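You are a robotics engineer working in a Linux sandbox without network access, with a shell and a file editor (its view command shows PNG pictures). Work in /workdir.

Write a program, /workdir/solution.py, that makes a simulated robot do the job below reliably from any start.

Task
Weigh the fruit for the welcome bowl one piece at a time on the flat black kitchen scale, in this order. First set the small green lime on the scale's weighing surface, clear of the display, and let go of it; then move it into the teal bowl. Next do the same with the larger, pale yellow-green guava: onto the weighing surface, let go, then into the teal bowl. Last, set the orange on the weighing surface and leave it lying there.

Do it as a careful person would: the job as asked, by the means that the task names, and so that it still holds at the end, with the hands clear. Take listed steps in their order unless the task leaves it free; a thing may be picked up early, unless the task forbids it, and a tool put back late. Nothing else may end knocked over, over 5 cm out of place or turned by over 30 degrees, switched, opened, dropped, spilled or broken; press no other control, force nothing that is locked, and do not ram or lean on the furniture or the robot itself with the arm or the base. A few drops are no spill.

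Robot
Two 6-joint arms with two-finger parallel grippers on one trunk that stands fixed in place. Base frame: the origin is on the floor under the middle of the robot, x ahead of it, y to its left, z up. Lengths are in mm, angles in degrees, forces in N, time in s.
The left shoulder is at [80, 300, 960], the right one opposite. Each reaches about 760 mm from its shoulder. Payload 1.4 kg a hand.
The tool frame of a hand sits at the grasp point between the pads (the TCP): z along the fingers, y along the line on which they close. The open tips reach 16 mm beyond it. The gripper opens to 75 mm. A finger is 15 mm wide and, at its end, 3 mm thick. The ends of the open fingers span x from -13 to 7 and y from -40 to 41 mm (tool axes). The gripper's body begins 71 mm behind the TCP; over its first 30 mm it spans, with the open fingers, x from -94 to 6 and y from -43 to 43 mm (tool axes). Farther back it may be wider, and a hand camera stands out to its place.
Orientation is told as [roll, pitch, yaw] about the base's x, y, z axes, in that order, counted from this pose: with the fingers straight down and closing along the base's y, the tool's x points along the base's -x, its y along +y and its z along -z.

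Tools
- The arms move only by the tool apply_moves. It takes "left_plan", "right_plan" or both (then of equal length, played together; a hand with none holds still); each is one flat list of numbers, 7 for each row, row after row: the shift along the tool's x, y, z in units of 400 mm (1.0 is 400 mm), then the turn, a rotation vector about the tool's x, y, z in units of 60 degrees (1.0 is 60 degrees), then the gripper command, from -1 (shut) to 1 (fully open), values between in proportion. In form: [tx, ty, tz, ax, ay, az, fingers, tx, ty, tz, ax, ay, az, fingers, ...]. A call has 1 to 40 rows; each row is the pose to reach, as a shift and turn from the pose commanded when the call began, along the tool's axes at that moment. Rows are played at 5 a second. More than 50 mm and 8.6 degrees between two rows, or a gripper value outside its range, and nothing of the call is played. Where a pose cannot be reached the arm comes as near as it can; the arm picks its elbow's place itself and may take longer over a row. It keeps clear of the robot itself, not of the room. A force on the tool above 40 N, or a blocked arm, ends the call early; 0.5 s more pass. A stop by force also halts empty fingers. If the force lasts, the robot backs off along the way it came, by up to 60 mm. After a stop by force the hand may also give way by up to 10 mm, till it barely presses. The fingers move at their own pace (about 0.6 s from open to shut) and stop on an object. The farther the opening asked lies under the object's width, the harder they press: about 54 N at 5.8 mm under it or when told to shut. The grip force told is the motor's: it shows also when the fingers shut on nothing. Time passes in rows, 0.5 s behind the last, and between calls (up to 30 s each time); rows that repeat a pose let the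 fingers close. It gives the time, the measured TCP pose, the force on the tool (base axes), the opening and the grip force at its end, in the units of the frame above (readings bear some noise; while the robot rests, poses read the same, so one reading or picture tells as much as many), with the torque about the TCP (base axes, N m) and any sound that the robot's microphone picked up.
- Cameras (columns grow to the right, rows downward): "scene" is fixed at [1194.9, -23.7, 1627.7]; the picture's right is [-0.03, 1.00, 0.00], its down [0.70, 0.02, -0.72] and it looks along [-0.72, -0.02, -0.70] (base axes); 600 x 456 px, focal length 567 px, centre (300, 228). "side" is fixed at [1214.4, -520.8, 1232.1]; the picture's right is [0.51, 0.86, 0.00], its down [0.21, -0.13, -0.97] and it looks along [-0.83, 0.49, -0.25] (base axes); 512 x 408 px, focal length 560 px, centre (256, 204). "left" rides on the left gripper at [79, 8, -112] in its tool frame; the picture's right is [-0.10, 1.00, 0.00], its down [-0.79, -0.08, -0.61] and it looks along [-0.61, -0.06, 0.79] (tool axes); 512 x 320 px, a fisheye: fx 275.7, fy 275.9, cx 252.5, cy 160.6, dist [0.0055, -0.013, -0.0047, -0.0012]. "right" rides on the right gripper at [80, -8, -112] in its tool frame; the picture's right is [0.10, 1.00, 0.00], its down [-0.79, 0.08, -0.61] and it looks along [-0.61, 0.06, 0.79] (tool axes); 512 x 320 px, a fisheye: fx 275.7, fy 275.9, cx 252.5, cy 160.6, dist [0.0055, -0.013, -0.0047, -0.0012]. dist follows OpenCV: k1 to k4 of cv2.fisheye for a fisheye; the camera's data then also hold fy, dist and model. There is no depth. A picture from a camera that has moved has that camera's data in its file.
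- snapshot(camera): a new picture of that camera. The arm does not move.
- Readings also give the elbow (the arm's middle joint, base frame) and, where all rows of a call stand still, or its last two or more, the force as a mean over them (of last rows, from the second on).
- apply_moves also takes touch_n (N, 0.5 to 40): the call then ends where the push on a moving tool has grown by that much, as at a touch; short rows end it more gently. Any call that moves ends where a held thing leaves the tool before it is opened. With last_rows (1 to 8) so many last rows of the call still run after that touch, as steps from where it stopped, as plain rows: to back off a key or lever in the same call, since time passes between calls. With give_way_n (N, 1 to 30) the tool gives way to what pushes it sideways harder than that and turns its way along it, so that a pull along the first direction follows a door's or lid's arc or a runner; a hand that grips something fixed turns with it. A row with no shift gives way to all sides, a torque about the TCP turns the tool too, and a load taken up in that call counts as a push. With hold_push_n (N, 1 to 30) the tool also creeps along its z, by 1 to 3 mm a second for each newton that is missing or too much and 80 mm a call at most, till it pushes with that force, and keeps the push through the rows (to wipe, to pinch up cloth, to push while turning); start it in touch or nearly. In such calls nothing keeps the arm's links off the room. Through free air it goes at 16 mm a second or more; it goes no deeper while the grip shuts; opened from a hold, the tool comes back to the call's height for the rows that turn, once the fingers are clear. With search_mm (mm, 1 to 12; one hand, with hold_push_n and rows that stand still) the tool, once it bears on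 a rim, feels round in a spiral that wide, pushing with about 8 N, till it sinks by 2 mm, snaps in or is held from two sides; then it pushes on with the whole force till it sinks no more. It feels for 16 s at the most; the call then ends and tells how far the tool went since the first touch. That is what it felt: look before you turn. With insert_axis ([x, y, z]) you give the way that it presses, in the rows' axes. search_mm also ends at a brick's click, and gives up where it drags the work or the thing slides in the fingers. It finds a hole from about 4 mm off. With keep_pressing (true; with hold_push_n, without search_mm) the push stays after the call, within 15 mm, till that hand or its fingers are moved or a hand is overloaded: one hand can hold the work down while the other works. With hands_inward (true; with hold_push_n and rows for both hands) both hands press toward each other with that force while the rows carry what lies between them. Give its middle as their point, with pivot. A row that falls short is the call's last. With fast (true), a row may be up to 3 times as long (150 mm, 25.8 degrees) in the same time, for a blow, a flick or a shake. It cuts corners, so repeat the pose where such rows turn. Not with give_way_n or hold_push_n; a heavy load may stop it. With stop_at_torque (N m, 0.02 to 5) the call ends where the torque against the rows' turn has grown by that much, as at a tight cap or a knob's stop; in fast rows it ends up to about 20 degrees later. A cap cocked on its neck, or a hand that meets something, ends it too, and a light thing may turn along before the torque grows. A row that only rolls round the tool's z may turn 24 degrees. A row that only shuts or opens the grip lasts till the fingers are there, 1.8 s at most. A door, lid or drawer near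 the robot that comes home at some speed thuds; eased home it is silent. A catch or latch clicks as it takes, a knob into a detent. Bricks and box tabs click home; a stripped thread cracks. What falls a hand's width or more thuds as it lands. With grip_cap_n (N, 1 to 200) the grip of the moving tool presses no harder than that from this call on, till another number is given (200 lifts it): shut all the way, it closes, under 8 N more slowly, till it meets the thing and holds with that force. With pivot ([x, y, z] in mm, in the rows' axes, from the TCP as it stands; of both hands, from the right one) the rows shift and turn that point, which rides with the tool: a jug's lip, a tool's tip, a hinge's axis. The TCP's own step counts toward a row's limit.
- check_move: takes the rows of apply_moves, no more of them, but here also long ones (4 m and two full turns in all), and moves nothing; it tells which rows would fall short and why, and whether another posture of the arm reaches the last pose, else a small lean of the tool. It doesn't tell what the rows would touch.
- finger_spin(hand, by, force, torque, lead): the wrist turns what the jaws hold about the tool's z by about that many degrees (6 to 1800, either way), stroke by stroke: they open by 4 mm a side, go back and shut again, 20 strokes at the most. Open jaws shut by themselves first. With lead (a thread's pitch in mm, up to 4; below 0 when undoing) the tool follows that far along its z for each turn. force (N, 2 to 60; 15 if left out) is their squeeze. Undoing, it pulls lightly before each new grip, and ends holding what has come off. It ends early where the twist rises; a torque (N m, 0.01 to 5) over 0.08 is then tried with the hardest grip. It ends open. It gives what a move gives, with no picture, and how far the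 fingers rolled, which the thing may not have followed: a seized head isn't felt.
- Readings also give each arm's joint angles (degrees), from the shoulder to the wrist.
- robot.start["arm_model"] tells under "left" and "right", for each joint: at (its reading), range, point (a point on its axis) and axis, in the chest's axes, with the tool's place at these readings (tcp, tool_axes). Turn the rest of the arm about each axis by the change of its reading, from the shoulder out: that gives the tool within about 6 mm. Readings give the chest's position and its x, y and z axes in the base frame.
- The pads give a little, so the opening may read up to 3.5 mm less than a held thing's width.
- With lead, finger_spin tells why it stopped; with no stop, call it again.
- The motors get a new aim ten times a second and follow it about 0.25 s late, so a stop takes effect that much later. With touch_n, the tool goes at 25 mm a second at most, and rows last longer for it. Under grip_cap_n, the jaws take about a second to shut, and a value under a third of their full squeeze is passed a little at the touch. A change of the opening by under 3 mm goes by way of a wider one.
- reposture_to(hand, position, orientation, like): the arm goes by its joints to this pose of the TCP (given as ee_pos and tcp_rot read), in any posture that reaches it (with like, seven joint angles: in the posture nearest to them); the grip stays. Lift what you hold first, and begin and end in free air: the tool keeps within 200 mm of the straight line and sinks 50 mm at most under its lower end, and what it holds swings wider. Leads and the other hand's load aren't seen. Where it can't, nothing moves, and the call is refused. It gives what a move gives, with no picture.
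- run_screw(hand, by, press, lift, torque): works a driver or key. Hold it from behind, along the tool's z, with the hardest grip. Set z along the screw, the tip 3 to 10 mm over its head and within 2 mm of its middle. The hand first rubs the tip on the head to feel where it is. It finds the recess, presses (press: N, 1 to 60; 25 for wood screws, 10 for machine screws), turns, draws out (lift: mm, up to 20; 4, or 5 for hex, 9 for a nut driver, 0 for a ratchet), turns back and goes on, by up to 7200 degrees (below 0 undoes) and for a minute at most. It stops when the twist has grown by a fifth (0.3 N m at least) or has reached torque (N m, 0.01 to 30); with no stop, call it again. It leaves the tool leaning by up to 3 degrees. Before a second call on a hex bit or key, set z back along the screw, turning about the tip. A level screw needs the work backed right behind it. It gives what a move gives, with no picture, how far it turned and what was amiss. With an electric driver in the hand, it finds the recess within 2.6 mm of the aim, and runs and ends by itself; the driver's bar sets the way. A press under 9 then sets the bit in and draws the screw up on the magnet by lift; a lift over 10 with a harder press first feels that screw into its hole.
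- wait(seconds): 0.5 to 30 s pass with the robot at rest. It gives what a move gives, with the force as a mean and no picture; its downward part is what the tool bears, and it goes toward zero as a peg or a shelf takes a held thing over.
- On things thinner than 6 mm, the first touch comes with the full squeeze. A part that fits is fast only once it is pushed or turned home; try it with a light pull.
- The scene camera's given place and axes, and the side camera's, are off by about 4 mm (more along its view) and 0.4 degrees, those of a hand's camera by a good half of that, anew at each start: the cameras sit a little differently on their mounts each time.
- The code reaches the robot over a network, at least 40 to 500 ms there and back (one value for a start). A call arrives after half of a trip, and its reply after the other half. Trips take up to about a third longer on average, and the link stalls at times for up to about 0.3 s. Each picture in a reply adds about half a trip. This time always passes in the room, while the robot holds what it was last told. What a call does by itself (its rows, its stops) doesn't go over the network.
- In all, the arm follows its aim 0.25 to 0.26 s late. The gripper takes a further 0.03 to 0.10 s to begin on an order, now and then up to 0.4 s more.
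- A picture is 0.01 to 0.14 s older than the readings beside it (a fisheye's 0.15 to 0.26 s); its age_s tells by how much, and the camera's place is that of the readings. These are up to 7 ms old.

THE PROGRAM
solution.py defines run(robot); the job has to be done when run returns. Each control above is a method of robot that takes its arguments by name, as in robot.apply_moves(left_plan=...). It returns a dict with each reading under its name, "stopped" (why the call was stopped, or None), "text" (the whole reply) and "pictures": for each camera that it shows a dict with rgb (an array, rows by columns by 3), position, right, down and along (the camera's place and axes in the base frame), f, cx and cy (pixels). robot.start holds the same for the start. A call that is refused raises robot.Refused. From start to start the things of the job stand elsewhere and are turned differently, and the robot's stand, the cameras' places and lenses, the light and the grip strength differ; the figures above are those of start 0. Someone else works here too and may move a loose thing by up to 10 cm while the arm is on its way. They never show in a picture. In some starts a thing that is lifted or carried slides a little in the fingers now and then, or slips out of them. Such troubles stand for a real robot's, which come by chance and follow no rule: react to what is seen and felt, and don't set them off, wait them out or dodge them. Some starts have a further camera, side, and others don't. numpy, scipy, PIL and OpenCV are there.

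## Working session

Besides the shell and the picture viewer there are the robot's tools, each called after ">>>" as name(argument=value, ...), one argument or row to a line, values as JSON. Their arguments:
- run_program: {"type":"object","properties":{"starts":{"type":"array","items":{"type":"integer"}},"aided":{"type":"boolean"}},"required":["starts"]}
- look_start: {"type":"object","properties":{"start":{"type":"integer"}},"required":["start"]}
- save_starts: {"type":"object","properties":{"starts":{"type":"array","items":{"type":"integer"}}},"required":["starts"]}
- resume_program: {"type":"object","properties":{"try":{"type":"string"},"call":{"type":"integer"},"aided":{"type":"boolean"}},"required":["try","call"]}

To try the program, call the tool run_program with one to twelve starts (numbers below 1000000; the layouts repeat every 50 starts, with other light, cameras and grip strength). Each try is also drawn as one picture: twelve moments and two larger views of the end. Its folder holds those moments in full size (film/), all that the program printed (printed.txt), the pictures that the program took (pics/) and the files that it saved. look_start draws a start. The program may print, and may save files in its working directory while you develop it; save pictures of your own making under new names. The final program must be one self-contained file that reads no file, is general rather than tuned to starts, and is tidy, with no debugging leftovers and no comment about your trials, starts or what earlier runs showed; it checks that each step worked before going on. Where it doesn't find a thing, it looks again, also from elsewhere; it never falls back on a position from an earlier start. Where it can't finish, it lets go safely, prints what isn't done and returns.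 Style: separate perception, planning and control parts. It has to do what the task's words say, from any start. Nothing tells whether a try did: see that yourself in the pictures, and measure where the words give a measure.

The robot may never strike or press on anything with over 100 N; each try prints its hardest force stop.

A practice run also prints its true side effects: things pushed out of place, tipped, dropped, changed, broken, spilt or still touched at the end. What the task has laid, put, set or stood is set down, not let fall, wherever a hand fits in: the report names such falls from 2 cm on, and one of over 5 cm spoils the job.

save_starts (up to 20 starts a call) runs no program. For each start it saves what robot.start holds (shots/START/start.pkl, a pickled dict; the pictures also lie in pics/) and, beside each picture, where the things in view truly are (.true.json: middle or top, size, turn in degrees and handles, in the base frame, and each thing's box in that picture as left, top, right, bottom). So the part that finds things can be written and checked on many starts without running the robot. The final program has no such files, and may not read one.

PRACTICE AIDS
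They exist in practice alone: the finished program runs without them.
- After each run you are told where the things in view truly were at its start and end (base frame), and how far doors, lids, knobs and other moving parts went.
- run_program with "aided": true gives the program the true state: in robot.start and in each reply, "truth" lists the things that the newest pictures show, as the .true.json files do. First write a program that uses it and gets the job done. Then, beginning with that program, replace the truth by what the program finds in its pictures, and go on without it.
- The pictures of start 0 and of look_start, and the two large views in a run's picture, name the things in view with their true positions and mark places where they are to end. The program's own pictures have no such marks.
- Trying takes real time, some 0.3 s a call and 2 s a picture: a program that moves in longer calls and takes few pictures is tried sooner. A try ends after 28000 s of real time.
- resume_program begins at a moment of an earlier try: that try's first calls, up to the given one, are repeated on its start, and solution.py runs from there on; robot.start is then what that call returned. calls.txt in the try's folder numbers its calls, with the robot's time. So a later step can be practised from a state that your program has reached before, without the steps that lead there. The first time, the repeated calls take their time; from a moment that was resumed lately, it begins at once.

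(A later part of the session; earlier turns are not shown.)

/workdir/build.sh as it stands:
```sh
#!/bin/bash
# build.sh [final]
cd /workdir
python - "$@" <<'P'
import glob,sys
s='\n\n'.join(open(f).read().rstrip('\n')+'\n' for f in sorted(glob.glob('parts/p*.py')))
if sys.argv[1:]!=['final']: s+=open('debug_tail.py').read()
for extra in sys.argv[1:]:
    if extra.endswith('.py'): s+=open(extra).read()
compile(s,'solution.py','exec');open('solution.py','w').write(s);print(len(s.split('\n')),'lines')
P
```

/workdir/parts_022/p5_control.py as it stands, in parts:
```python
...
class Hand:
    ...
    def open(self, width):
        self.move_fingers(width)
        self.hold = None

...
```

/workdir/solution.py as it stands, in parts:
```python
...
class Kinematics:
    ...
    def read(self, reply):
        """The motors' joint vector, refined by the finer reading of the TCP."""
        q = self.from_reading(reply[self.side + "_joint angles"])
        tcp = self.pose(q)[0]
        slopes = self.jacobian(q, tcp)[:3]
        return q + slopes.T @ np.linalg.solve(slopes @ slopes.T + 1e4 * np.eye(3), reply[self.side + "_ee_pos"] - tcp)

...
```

>>> run_program(
  starts=[44038,41015,23048,42005,40014,43028,70135,81236,13438,57842,80145,12347],
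  aided=true,
)

```text
start 44038: the program ran to its end; ended at 247 s after 123 calls; force stops 0; side effects: none; picture: runs/043_start44038/film.png
truly, at the start (base frame, mm): lime middle [516.0, 310.0, 893.0], turned 83.0 degrees; kitchen scale pan top [500.0, 2.0, 893.0], turned 180.0 degrees; welcome fruit bowl middle [712.0, 27.0, 906.0], turned -177.0 degrees; guava middle [614.0, -182.0, 904.0], turned 21.0 degrees; orange middle [495.0, -149.0, 909.0], turned -96.0 degrees; kitchen scale tare button middle [445.0, 106.0, 894.0], slid to -0.0 (shut 0.0, open 2.0); body lotion bottle middle [620.0, 180.0, 930.0], turned 75.0 degrees; kitchen scale middle [500.0, 20.0, 884.0], turned 180.0 degrees; gift basket middle [700.0, 440.0, 897.0], turned 94.0 degrees; rose wine bottle middle [648.0, -522.0, 1036.0], turned 122.0 degrees
truly, at the end (base frame, mm): lime middle [729.0, 60.0, 900.0], turned 112.0 degrees; kitchen scale pan top [500.0, 2.0, 893.0], turned -180.0 degrees; welcome fruit bowl middle [712.0, 27.0, 906.0], turned -177.0 degrees; guava middle [704.0, -5.0, 909.0], turned 38.0 degrees; orange middle [504.0, 4.0, 927.0], turned -72.0 degrees; kitchen scale tare button middle [445.0, 106.0, 894.0], slid to -0.0 (shut 0.0, open 2.0); body lotion bottle middle [620.0, 180.0, 930.0], turned 75.0 degrees; kitchen scale middle [500.0, 20.0, 884.0], turned -180.0 degrees; rose wine bottle middle [648.0, -522.0, 1036.0], turned 122.0 degrees; gift basket middle [700.0, 440.0, 897.0], turned 94.0 degrees
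truly, parts that move: kitchen scale tare button slides from 0 (shut) to 2 (open) mm: -0 at the start, -0 to -0 on the way, -0 at the end; bowl drawer slides from 0 (shut) to 425 (open) mm: 0 at the start, 0 to 0 on the way, 0 at the end; gadget top drawer slides from 0 (shut) to 425 (open) mm: 0 at the start, 0 to 0 on the way, 0 at the end
release lime R66 z926 bowl tilt 0
release guava R65 z936 bowl tilt 0
Done: the lime and the guava are weighed and in the bowl, and the orange lies on the scale.
robot time 245 s, real 716 s, cpu 53 s, calls 123

start 41015: the program ran to its end; ended at 268 s after 122 calls; force stops 0; side effects: none; picture: runs/043_start41015/film.png
truly, at the start (base frame, mm): lime middle [505.0, 267.0, 893.0], turned 39.0 degrees; kitchen scale pan top [500.0, -56.0, 893.0], turned 180.0 degrees; welcome fruit bowl middle [747.0, -80.0, 906.0], turned 158.0 degrees; guava middle [670.0, -259.0, 904.0], turned -170.0 degrees; orange middle [554.0, -276.0, 909.0], turned -115.0 degrees; kitchen scale tare button middle [445.0, 48.0, 894.0], slid to -0.0 (shut 0.0, open 2.0); kitchen scale middle [500.0, -38.0, 884.0], turned 180.0 degrees; body lotion bottle middle [620.0, 130.0, 930.0], turned 75.0 degrees; gift basket middle [700.0, 382.0, 897.0], turned 94.0 degrees; coffee bag middle [620.0, 592.0, 937.0], turned 75.0 degrees; bowl drawer middle [665.0, 412.0, 640.0], slid to 0.0 (shut 0.0, open 425.0)
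truly, at the end (base frame, mm): lime middle [788.0, -78.0, 903.0], turned 173.0 degrees; kitchen scale pan top [500.0, -56.0, 893.0], turned -180.0 degrees; welcome fruit bowl middle [747.0, -80.0, 906.0], turned 158.0 degrees; guava middle [723.0, -60.0, 908.0], turned 135.0 degrees; orange middle [501.0, -53.0, 927.0], turned -89.0 degrees; kitchen scale tare button middle [445.0, 48.0, 894.0], slid to -0.0 (shut 0.0, open 2.0); kitchen scale middle [500.0, -38.0, 884.0], turned -180.0 degrees; body lotion bottle middle [620.0, 130.0, 930.0], turned 75.0 degrees; gift basket middle [700.0, 382.0, 897.0], turned 94.0 degrees; coffee bag middle [620.0, 592.0, 937.0], turned 75.0 degrees; rose wine bottle middle [648.0, -572.0, 1036.0], turned 122.0 degrees
truly, parts that move: kitchen scale tare button slides from 0 (shut) to 2 (open) mm: -0 at the start, -0 to -0 on the way, -0 at the end; bowl drawer slides from 0 (shut) to 425 (open) mm: 0 at the start, 0 to 0 on the way, 0 at the end; gadget top drawer slides from 0 (shut) to 425 (open) mm: 0 at the start, 0 to 0 on the way, 0 at the end; bottle drawer slides from 0 (shut) to 425 (open) mm: 0 at the start, 0 to 0 on the way, 0 at the end
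release lime R76 z938 bowl tilt 0
release guava R68 z941 bowl tilt 0
Done: the lime and the guava are weighed and in the bowl, and the orange lies on the scale.
robot time 266 s, real 721 s, cpu 56 s, calls 122

start 23048: the program ran to its end; ended at 251 s after 125 calls; force stops 0; side effects: none; picture: runs/043_start23048/film.png
truly, at the start (base frame, mm): lime middle [556.0, 202.0, 893.0], turned 14.0 degrees; kitchen scale pan top [500.0, -63.0, 893.0], turned 180.0 degrees; welcome fruit bowl middle [745.0, -7.0, 906.0], turned -106.0 degrees; guava middle [673.0, -215.0, 904.0], turned -147.0 degrees; orange middle [523.0, -291.0, 909.0], turned 143.0 degrees; kitchen scale tare button middle [445.0, 41.0, 894.0], slid to -0.0 (shut 0.0, open 2.0); kitchen scale middle [500.0, -45.0, 884.0], turned 180.0 degrees; body lotion bottle middle [620.0, 180.0, 930.0], turned 75.0 degrees; gift basket middle [700.0, 375.0, 897.0], turned 94.0 degrees; rose wine bottle middle [648.0, -522.0, 1036.0], turned 122.0 degrees; coffee bag middle [620.0, 585.0, 937.0], turned 75.0 degrees
truly, at the end (base frame, mm): lime middle [780.0, 24.0, 903.0], turned -52.0 degrees; kitchen scale pan top [500.0, -63.0, 893.0], turned -180.0 degrees; welcome fruit bowl middle [745.0, -7.0, 906.0], turned -106.0 degrees; guava middle [713.0, 18.0, 908.0], turned -77.0 degrees; orange middle [502.0, -59.0, 927.0], turned 166.0 degrees; kitchen scale tare button middle [445.0, 41.0, 894.0], slid to -0.0 (shut 0.0, open 2.0); kitchen scale middle [500.0, -45.0, 884.0], turned -180.0 degrees; body lotion bottle middle [620.0, 180.0, 930.0], turned 75.0 degrees; gift basket middle [700.0, 375.0, 897.0], turned 94.0 degrees; rose wine bottle middle [648.0, -522.0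, 1036.0], turned 122.0 degrees; coffee bag middle [620.0, 585.0, 937.0], turned 75.0 degrees
truly, parts that move: kitchen scale tare button slides from 0 (shut) to 2 (open) mm: -0 at the start, -0 to -0 on the way, -0 at the end; bowl drawer slides from 0 (shut) to 425 (open) mm: 0 at the start, 0 to 0 on the way, 0 at the end; gadget top drawer slides from 0 (shut) to 425 (open) mm: 0 at the start, 0 to 0 on the way, 0 at the end; bottle drawer slides from 0 (shut) to 425 (open) mm: 0 at the start, 0 to 0 on the way, 0 at the end
release lime R78 z940 bowl tilt 0
release guava R68 z942 bowl tilt 0
Done: the lime and the guava are weighed and in the bowl, and the orange lies on the scale.
robot time 250 s, real 737 s, cpu 54 s, calls 125

start 42005: the program ran to its end; ended at 261 s after 129 calls; force stops 0; side effects: none; picture: runs/043_start42005/film.png
truly, at the start (base frame, mm): lime middle [431.0, 179.0, 893.0], turned -177.0 degrees; kitchen scale pan top [531.0, -88.0, 893.0], turned 180.0 degrees; welcome fruit bowl middle [749.0, -18.0, 906.0], turned 89.0 degrees; guava middle [706.0, -360.0, 904.0], turned 65.0 degrees; orange middle [514.0, -269.0, 909.0], turned 156.0 degrees; kitchen scale middle [531.0, -70.0, 884.0], turned 180.0 degrees; kitchen scale tare button middle [476.0, 16.0, 894.0], slid to -0.0 (shut 0.0, open 2.0); body lotion bottle middle [620.0, 130.0, 930.0], turned 75.0 degrees; gift basket middle [731.0, 350.0, 897.0], turned 94.0 degrees; coffee bag middle [651.0, 560.0, 937.0], turned 75.0 degrees; bowl drawer middle [665.0, 412.0, 640.0], slid to 0.0 (shut 0.0, open 425.0)
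truly, at the end (base frame, mm): lime middle [764.0, 5.0, 900.0], turned 93.0 degrees; kitchen scale pan top [531.0, -88.0, 893.0], turned -180.0 degrees; welcome fruit bowl middle [749.0, -18.0, 906.0], turned 89.0 degrees; guava middle [763.0, -53.0, 909.0], turned 82.0 degrees; orange middle [535.0, -86.0, 927.0], turned 177.0 degrees; kitchen scale middle [531.0, -70.0, 884.0], turned -180.0 degrees; kitchen scale tare button middle [476.0, 16.0, 894.0], slid to -0.0 (shut 0.0, open 2.0); body lotion bottle middle [620.0, 130.0, 930.0], turned 75.0 degrees; coffee bag middle [651.0, 560.0, 937.0], turned 75.0 degrees; rose wine bottle middle [648.0, -572.0, 1036.0], turned 122.0 degrees; gift basket middle [731.0, 350.0, 897.0], turned 94.0 degrees
truly, parts that move: kitchen scale tare button slides from 0 (shut) to 2 (open) mm: -0 at the start, -0 to -0 on the way, -0 at the end; bowl drawer slides from 0 (shut) to 425 (open) mm: 0 at the start, 0 to 0 on the way, 0 at the end; gadget top drawer slides from 0 (shut) to 425 (open) mm: 0 at the start, 0 to 0 on the way, 0 at the end; bottle drawer slides from 0 (shut) to 425 (open) mm: 0 at the start, 0 to 0 on the way, 0 at the end
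release lime R69 z936 bowl tilt 0
release guava R69 z946 bowl tilt 0
Done: the lime and the guava are weighed and in the bowl, and the orange lies on the scale.
robot time 260 s, real 740 s, cpu 52 s, calls 129

start 40014: the program ran to its end; ended at 234 s after 124 calls; force stops 0; side effects: none; picture: runs/043_start40014/film.png
truly, at the start (base frame, mm): lime middle [526.0, 174.0, 893.0], turned -73.0 degrees; kitchen scale pan top [500.0, -17.0, 893.0], turned 180.0 degrees; welcome fruit bowl middle [747.0, 46.0, 906.0], turned 86.0 degrees; guava middle [653.0, -278.0, 904.0], turned -22.0 degrees; orange middle [480.0, -229.0, 909.0], turned 93.0 degrees; kitchen scale tare button middle [445.0, 87.0, 894.0], slid to -0.0 (shut 0.0, open 2.0); body lotion bottle middle [620.0, 230.0, 930.0], turned 75.0 degrees; kitchen scale middle [500.0, 1.0, 884.0], turned 180.0 degrees; rose wine bottle middle [648.0, -472.0, 1036.0], turned 122.0 degrees; gift basket middle [700.0, 421.0, 897.0], turned 94.0 degrees
truly, at the end (base frame, mm): lime middle [748.0, 88.0, 900.0], turned -144.0 degrees; kitchen scale pan top [500.0, -17.0, 893.0], turned -180.0 degrees; welcome fruit bowl middle [747.0, 46.0, 906.0], turned 86.0 degrees; guava middle [740.0, 6.0, 909.0], turned 79.0 degrees; orange middle [502.0, -14.0, 927.0], turned 116.0 degrees; kitchen scale tare button middle [445.0, 87.0, 894.0], slid to -0.0 (shut 0.0, open 2.0); body lotion bottle middle [620.0, 230.0, 930.0], turned 75.0 degrees; kitchen scale middle [500.0, 1.0, 884.0], turned -180.0 degrees; rose wine bottle middle [648.0, -472.0, 1036.0], turned 122.0 degrees; gift basket middle [700.0, 421.0, 897.0], turned 94.0 degrees
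truly, parts that move: kitchen scale tare button slides from 0 (shut) to 2 (open) mm: -0 at the start, -0 to -0 on the way, -0 at the end; gadget top drawer slides from 0 (shut) to 425 (open) mm: 0 at the start, 0 to 0 on the way, 0 at the end; bowl drawer slides from 0 (shut) to 425 (open) mm: 0 at the start, 0 to 0 on the way, 0 at the end; bottle drawer slides from 0 (shut) to 425 (open) mm: 0 at the start, 0 to 0 on the way, 0 at the end
release lime R73 z935 bowl tilt 0
release guava R68 z942 bowl tilt 0
Done: the lime and the guava are weighed and in the bowl, and the orange lies on the scale.
robot time 233 s, real 666 s, cpu 51 s, calls 124

start 43028: the program ran to its end; ended at 268 s after 125 calls; force stops 0; side effects: none; picture: runs/043_start43028/film.png
truly, at the start (base frame, mm): lime middle [525.0, 154.0, 893.0], turned -6.0 degrees; kitchen scale pan top [500.0, -35.0, 893.0], turned 180.0 degrees; welcome fruit bowl middle [747.0, -21.0, 906.0], turned -53.0 degrees; guava middle [687.0, -255.0, 904.0], turned -124.0 degrees; orange middle [482.0, -271.0, 909.0], turned 18.0 degrees; kitchen scale tare button middle [445.0, 69.0, 894.0], slid to -0.0 (shut 0.0, open 2.0); body lotion bottle middle [620.0, 230.0, 930.0], turned 75.0 degrees; kitchen scale middle [500.0, -17.0, 884.0], turned 180.0 degrees; rose wine bottle middle [648.0, -472.0, 1036.0], turned 122.0 degrees; gift basket middle [700.0, 403.0, 897.0], turned 94.0 degrees; coffee bag middle [620.0, 613.0, 937.0], turned 75.0 degrees
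truly, at the end (base frame, mm): lime middle [747.0, 2.0, 899.0], turned -22.0 degrees; kitchen scale pan top [500.0, -35.0, 893.0], turned -180.0 degrees; welcome fruit bowl middle [747.0, -21.0, 906.0], turned -53.0 degrees; guava middle [782.0, -37.0, 909.0], turned -106.0 degrees; orange middle [499.0, -37.0, 927.0], turned 50.0 degrees; kitchen scale tare button middle [445.0, 69.0, 894.0], slid to -0.0 (shut 0.0, open 2.0); body lotion bottle middle [620.0, 230.0, 930.0], turned 75.0 degrees; kitchen scale middle [500.0, -17.0, 884.0], turned -180.0 degrees; rose wine bottle middle [648.0, -472.0, 1036.0], turned 122.0 degrees; gift basket middle [700.0, 403.0, 897.0], turned 94.0 degrees; coffee bag middle [620.0, 613.0, 937.0], turned 75.0 degrees
truly, parts that move: kitchen scale tare button slides from 0 (shut) to 2 (open) mm: -0 at the start, -0 to -0 on the way, -0 at the end; gadget top drawer slides from 0 (shut) to 425 (open) mm: 0 at the start, 0 to 0 on the way, 0 at the end; bottle drawer slides from 0 (shut) to 425 (open) mm: 0 at the start, 0 to 0 on the way, 0 at the end
release lime R76 z935 bowl tilt 0
release guava R62 z940 bowl tilt 0
Done: the lime and the guava are weighed and in the bowl, and the orange lies on the scale.
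robot time 267 s, real 741 s, cpu 57 s, calls 125

start 70135: the program ran to its end; ended at 255 s after 125 calls; force stops 0; side effects: none; picture: runs/043_start70135/film.png
truly, at the start (base frame, mm): lime middle [541.0, 205.0, 893.0], turned 158.0 degrees; kitchen scale pan top [469.0, -38.0, 893.0], turned 180.0 degrees; welcome fruit bowl middle [697.0, -33.0, 906.0], turned 8.0 degrees; guava middle [754.0, -281.0, 904.0], turned 57.0 degrees; orange middle [525.0, -248.0, 909.0], turned 45.0 degrees; kitchen scale tare button middle [414.0, 66.0, 894.0], slid to -0.0 (shut 0.0, open 2.0); kitchen scale middle [469.0, -20.0, 884.0], turned 180.0 degrees; body lotion bottle middle [620.0, 180.0, 930.0], turned 75.0 degrees; gift basket middle [669.0, 400.0, 897.0], turned 94.0 degrees; coffee bag middle [589.0, 610.0, 937.0], turned 75.0 degrees; rose wine bottle middle [648.0, -522.0, 1036.0], turned 122.0 degrees
truly, at the end (base frame, mm): lime middle [730.0, -51.0, 902.0], turned 9.0 degrees; kitchen scale pan top [469.0, -38.0, 893.0], turned -180.0 degrees; welcome fruit bowl middle [697.0, -33.0, 906.0], turned 8.0 degrees; guava middle [682.0, -34.0, 908.0], turned 98.0 degrees; orange middle [471.0, -36.0, 927.0], turned 71.0 degrees; kitchen scale tare button middle [414.0, 66.0, 894.0], slid to -0.0 (shut 0.0, open 2.0); kitchen scale middle [469.0, -20.0, 884.0], turned -180.0 degrees; body lotion bottle middle [620.0, 180.0, 930.0], turned 75.0 degrees; gift basket middle [669.0, 400.0, 897.0], turned 94.0 degrees; rose wine bottle middle [648.0, -522.0, 1036.0], turned 122.0 degrees; coffee bag middle [589.0, 610.0, 937.0], turned 75.0 degrees
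truly, parts that move: kitchen scale tare button slides from 0 (shut) to 2 (open) mm: -0 at the start, -0 to -0 on the way, -0 at the end; bowl drawer slides from 0 (shut) to 425 (open) mm: 0 at the start, 0 to 0 on the way, 0 at the end; gadget top drawer slides from 0 (shut) to 425 (open) mm: 0 at the start, 0 to 0 on the way, 0 at the end; bottle drawer slides from 0 (shut) to 425 (open) mm: 0 at the start, 0 to 0 on the way, 0 at the end
release lime R71 z931 bowl tilt 0
release guava R62 z933 bowl tilt 0
Done: the lime and the guava are weighed and in the bowl, and the orange lies on the scale.
robot time 254 s, real 722 s, cpu 68 s, calls 125

start 81236: the program ran to its end; ended at 242 s after 127 calls; force stops 0; side effects: lime was let fall 3 cm into its place; picture: runs/043_start81236/film.png
truly, at the start (base frame, mm): lime middle [457.0, 219.0, 893.0], turned 142.0 degrees; kitchen scale pan top [549.0, 12.0, 893.0], turned 180.0 degrees; welcome fruit bowl middle [749.0, 30.0, 906.0], turned -10.0 degrees; guava middle [677.0, -273.0, 904.0], turned -119.0 degrees; orange middle [478.0, -234.0, 909.0], turned 50.0 degrees; kitchen scale tare button middle [494.0, 116.0, 894.0], slid to -0.0 (shut 0.0, open 2.0); body lotion bottle middle [620.0, 230.0, 930.0], turned 75.0 degrees; kitchen scale middle [549.0, 30.0, 884.0], turned 180.0 degrees; rose wine bottle middle [648.0, -472.0, 1036.0], turned 122.0 degrees
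truly, at the end (base frame, mm): lime middle [789.0, 27.0, 900.0], turned -14.0 degrees; kitchen scale pan top [549.0, 12.0, 893.0], turned -180.0 degrees; welcome fruit bowl middle [749.0, 30.0, 906.0], turned -10.0 degrees; guava middle [736.0, -6.0, 909.0], turned 135.0 degrees; orange middle [553.0, 18.0, 927.0], turned 77.0 degrees; kitchen scale tare button middle [494.0, 116.0, 894.0], slid to -0.0 (shut 0.0, open 2.0); body lotion bottle middle [620.0, 230.0, 930.0], turned 75.0 degrees; kitchen scale middle [549.0, 30.0, 884.0], turned -180.0 degrees; rose wine bottle middle [648.0, -472.0, 1036.0], turned 122.0 degrees
truly, parts that move: kitchen scale tare button slides from 0 (shut) to 2 (open) mm: -0 at the start, -0 to -0 on the way, -0 at the end; gadget top drawer slides from 0 (shut) to 425 (open) mm: 0 at the start, 0 to 0 on the way, 0 at the end; bowl drawer slides from 0 (shut) to 425 (open) mm: 0 at the start, 0 to 0 on the way, 0 at the end; bottle drawer slides from 0 (shut) to 425 (open) mm: 0 at the start, 0 to 0 on the way, 0 at the end
release lime R69 z936 bowl tilt 0
release guava R66 z938 bowl tilt 0
Done: the lime and the guava are weighed and in the bowl, and the orange lies on the scale.
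robot time 241 s, real 730 s, cpu 52 s, calls 127

start 13438: the program ran to its end; ended at 242 s after 123 calls; force stops 0; side effects: none; picture: runs/043_start13438/film.png
truly, at the start (base frame, mm): lime middle [516.0, 310.0, 893.0], turned 83.0 degrees; kitchen scale pan top [500.0, 2.0, 893.0], turned 180.0 degrees; welcome fruit bowl middle [712.0, 27.0, 906.0], turned -177.0 degrees; guava middle [614.0, -182.0, 904.0], turned 21.0 degrees; orange middle [495.0, -149.0, 909.0], turned -96.0 degrees; kitchen scale tare button middle [445.0, 106.0, 894.0], slid to -0.0 (shut 0.0, open 2.0); body lotion bottle middle [620.0, 180.0, 930.0], turned 75.0 degrees; kitchen scale middle [500.0, 20.0, 884.0], turned 180.0 degrees; gift basket middle [700.0, 440.0, 897.0], turned 94.0 degrees; rose wine bottle middle [648.0, -522.0, 1036.0], turned 122.0 degrees
truly, at the end (base frame, mm): lime middle [733.0, 64.0, 902.0], turned 139.0 degrees; kitchen scale pan top [500.0, 2.0, 893.0], turned -180.0 degrees; welcome fruit bowl middle [712.0, 27.0, 906.0], turned -177.0 degrees; guava middle [703.0, 0.0, 908.0], turned 77.0 degrees; orange middle [502.0, 4.0, 927.0], turned -81.0 degrees; kitchen scale tare button middle [445.0, 106.0, 894.0], slid to -0.0 (shut 0.0, open 2.0); body lotion bottle middle [620.0, 180.0, 930.0], turned 75.0 degrees; kitchen scale middle [500.0, 20.0, 884.0], turned -180.0 degrees; rose wine bottle middle [648.0, -522.0, 1036.0], turned 122.0 degrees; gift basket middle [700.0, 440.0, 897.0], turned 94.0 degrees
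truly, parts that move: kitchen scale tare button slides from 0 (shut) to 2 (open) mm: -0 at the start, -0 to -0 on the way, -0 at the end; bowl drawer slides from 0 (shut) to 425 (open) mm: 0 at the start, 0 to 0 on the way, 0 at the end; gadget top drawer slides from 0 (shut) to 425 (open) mm: 0 at the start, 0 to 0 on the way, 0 at the end
release lime R66 z928 bowl tilt 0
release guava R60 z926 bowl tilt 0
Done: the lime and the guava are weighed and in the bowl, and the orange lies on the scale.
robot time 240 s, real 695 s, cpu 59 s, calls 123

start 57842: the program ran to its end; ended at 285 s after 128 calls; force stops 0; side effects: lime was let fall 3 cm into its place; picture: runs/043_start57842/film.png
truly, at the start (base frame, mm): lime middle [442.0, 231.0, 893.0], turned 15.0 degrees; kitchen scale pan top [472.0, -38.0, 893.0], turned 180.0 degrees; welcome fruit bowl middle [715.0, -20.0, 906.0], turned 31.0 degrees; guava middle [557.0, -211.0, 904.0], turned -90.0 degrees; orange middle [572.0, -316.0, 909.0], turned -103.0 degrees; kitchen scale tare button middle [417.0, 66.0, 894.0], slid to -0.0 (shut 0.0, open 2.0); kitchen scale middle [472.0, -20.0, 884.0], turned 180.0 degrees; body lotion bottle middle [620.0, 180.0, 930.0], turned 75.0 degrees; gift basket middle [672.0, 400.0, 897.0], turned 94.0 degrees; coffee bag middle [592.0, 610.0, 937.0], turned 75.0 degrees; rose wine bottle middle [648.0, -522.0, 1036.0], turned 122.0 degrees
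truly, at the end (base frame, mm): lime middle [685.0, 10.0, 902.0], turned -92.0 degrees; kitchen scale pan top [472.0, -38.0, 893.0], turned -180.0 degrees; welcome fruit bowl middle [713.0, -21.0, 906.0], turned 33.0 degrees; guava middle [751.0, -40.0, 911.0], turned -97.0 degrees; orange middle [477.0, -36.0, 927.0], turned -69.0 degrees; kitchen scale tare button middle [417.0, 66.0, 894.0], slid to -0.0 (shut 0.0, open 2.0); kitchen scale middle [472.0, -20.0, 884.0], turned -180.0 degrees; body lotion bottle middle [620.0, 180.0, 930.0], turned 75.0 degrees; gift basket middle [672.0, 400.0, 897.0], turned 94.0 degrees; rose wine bottle middle [648.0, -522.0, 1036.0], turned 122.0 degrees; coffee bag middle [592.0, 610.0, 937.0], turned 75.0 degrees
truly, parts that move: kitchen scale tare button slides from 0 (shut) to 2 (open) mm: -0 at the start, -0 to -0 on the way, -0 at the end; bowl drawer slides from 0 (shut) to 425 (open) mm: 0 at the start, 0 to 0 on the way, 0 at the end; gadget top drawer slides from 0 (shut) to 425 (open) mm: 0 at the start, 0 to 0 on the way, 0 at the end; bottle drawer slides from 0 (shut) to 425 (open) mm: 0 at the start, 0 to 0 on the way, 0 at the end
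release lime R74 z935 bowl tilt 0
release guava R66 z939 bowl tilt 0
Done: the lime and the guava are weighed and in the bowl, and the orange lies on the scale.
robot time 283 s, real 782 s, cpu 58 s, calls 128

start 80145: the program ran to its end; ended at 250 s after 125 calls; force stops 0; side effects: none; picture: runs/043_start80145/film.png
truly, at the start (base frame, mm): lime middle [511.0, 359.0, 893.0], turned -169.0 degrees; kitchen scale pan top [500.0, 40.0, 893.0], turned 180.0 degrees; welcome fruit bowl middle [736.0, 56.0, 906.0], turned 95.0 degrees; guava middle [622.0, -103.0, 904.0], turned 169.0 degrees; orange middle [448.0, -208.0, 909.0], turned -164.0 degrees; coffee bag middle [620.0, 688.0, 937.0], turned 75.0 degrees; gift basket middle [700.0, 478.0, 897.0], turned 94.0 degrees; rose wine bottle middle [648.0, -472.0, 1036.0], turned 122.0 degrees; kitchen scale middle [500.0, 58.0, 884.0], turned 180.0 degrees; kitchen scale tare button middle [445.0, 144.0, 894.0], slid to -0.0 (shut 0.0, open 2.0); bowl drawer middle [665.0, 512.0, 640.0], slid to 0.0 (shut 0.0, open 425.0); body lotion bottle middle [620.0, 230.0, 930.0], turned 75.0 degrees
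truly, at the end (base frame, mm): lime middle [739.0, 11.0, 901.0], turned -149.0 degrees; kitchen scale pan top [500.0, 40.0, 893.0], turned -180.0 degrees; welcome fruit bowl middle [736.0, 56.0, 906.0], turned 95.0 degrees; guava middle [751.0, 59.0, 909.0], turned -22.0 degrees; orange middle [503.0, 45.0, 927.0], turned -139.0 degrees; kitchen scale tare button middle [445.0, 144.0, 894.0], slid to -0.0 (shut 0.0, open 2.0); body lotion bottle middle [620.0, 230.0, 930.0], turned 75.0 degrees; kitchen scale middle [500.0, 58.0, 884.0], turned -180.0 degrees; rose wine bottle middle [648.0, -472.0, 1036.0], turned 122.0 degrees; gift basket middle [700.0, 478.0, 897.0], turned 94.0 degrees
truly, parts that move: kitchen scale tare button slides from 0 (shut) to 2 (open) mm: -0 at the start, -0 to -0 on the way, -0 at the end; bowl drawer slides from 0 (shut) to 425 (open) mm: 0 at the start, 0 to 0 on the way, 0 at the end; gadget top drawer slides from 0 (shut) to 425 (open) mm: 0 at the start, 0 to 0 on the way, 0 at the end
release lime R68 z933 bowl tilt 0
release guava R66 z938 bowl tilt 0
Done: the lime and the guava are weighed and in the bowl, and the orange lies on the scale.
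robot time 249 s, real 746 s, cpu 56 s, calls 125

start 12347: the program ran to its end; ended at 245 s after 128 calls; force stops 0; side effects: none; picture: runs/043_start12347/film.png
truly, at the start (base frame, mm): lime middle [413.0, 281.0, 893.0], turned -101.0 degrees; kitchen scale pan top [500.0, 1.0, 893.0], turned 180.0 degrees; welcome fruit bowl middle [700.0, 19.0, 906.0], turned -10.0 degrees; guava middle [710.0, -242.0, 904.0], turned 35.0 degrees; orange middle [492.0, -238.0, 909.0], turned 100.0 degrees; coffee bag middle [620.0, 649.0, 937.0], turned 75.0 degrees; gift basket middle [700.0, 439.0, 897.0], turned 94.0 degrees; kitchen scale middle [500.0, 19.0, 884.0], turned 180.0 degrees; bowl drawer middle [665.0, 462.0, 640.0], slid to 0.0 (shut 0.0, open 425.0); rose wine bottle middle [648.0, -522.0, 1036.0], turned 122.0 degrees; kitchen scale tare button middle [445.0, 105.0, 894.0], slid to -0.0 (shut 0.0, open 2.0); body lotion bottle middle [620.0, 180.0, 930.0], turned 75.0 degrees
truly, at the end (base frame, mm): lime middle [686.0, -19.0, 900.0], turned 161.0 degrees; kitchen scale pan top [500.0, 1.0, 893.0], turned -180.0 degrees; welcome fruit bowl middle [699.0, 20.0, 906.0], turned -8.0 degrees; guava middle [663.0, 24.0, 910.0], turned 107.0 degrees; orange middle [502.0, 5.0, 927.0], turned 131.0 degrees; kitchen scale tare button middle [445.0, 105.0, 894.0], slid to -0.0 (shut 0.0, open 2.0); body lotion bottle middle [620.0, 180.0, 930.0], turned 75.0 degrees; kitchen scale middle [500.0, 19.0, 884.0], turned -180.0 degrees; rose wine bottle middle [648.0, -522.0, 1036.0], turned 122.0 degrees; gift basket middle [700.0, 439.0, 897.0], turned 94.0 degrees
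truly, parts that move: bowl drawer slides from 0 (shut) to 425 (open) mm: 0 at the start, 0 to 0 on the way, 0 at the end; kitchen scale tare button slides from 0 (shut) to 2 (open) mm: -0 at the start, -0 to -0 on the way, -0 at the end; gadget top drawer slides from 0 (shut) to 425 (open) mm: 0 at the start, 0 to 0 on the way, 0 at the end
release lime R72 z933 bowl tilt 0
release guava R62 z926 bowl tilt 0
Done: the lime and the guava are weighed and in the bowl, and the orange lies on the scale.
robot time 244 s, real 698 s, cpu 54 s, calls 128
```

```bash
cd /workdir; cp -r parts parts_043; ./build.sh final; cp solution.py keep_final2.py; awk 'length>120' solution.py | wc -l; python3 -m pyflakes solution.py 2>&1 | head; grep -nE "truth|open\(|pickle|debug|DEBUG|start [0-9]|run [0-9]|TODO" solution.py; grep -n "print(" solution.py; python3 - <<'E'
import re,ast
s=open('solution.py').read();t=ast.parse(s)
names=set()
for n in ast.walk(t):
    if isinstance(n,(ast.FunctionDef,ast.ClassDef)): names.add(n.name)
    if isinstance(n,ast.Assign):
        for x in n.targets:
            if isinstance(x,ast.Name) and x.id.isupper(): names.add(x.id)
print('unused:',[n for n in names if len(re.findall(r'\b'+n+r'\b',s))<2])
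import os,random
used={int(d.split('start')[1]) for d in os.listdir('runs')}|{int(d) for d in os.listdir('shots')}
random.seed();c=[]
while len(c)<22:
    x=random.randrange(1000,1000000)
    if x not in used and x%50 not in [y%50 for y in c]: c.append(x)
print(c,[x%50 for x in c]);print(501608 in used,546229 in used)
E
```

```text
1710 lines
0
python3.13: No module named pyflakes
1696:                print(f"While withdrawing: {trouble}.")
1704:        print("Done: the lime and the guava are weighed and in the bowl, and the orange lies on the scale.")
1706:        print(f"Stopped: {trouble}.")
1709:        print("Not done:", ", ".join(undone) or "the last check")
unused: []
[978728, 892498, 195124, 656572, 999900, 417587, 559379, 240204, 499142, 910099, 808889, 595581, 335414, 791032, 989565, 732944, 819252, 19258, 705410, 313563, 99653, 48823] [28, 48, 24, 22, 0, 37, 29, 4, 42, 49, 39, 31, 14, 32, 15, 44, 2, 8, 10, 13, 3, 23]
False False
```

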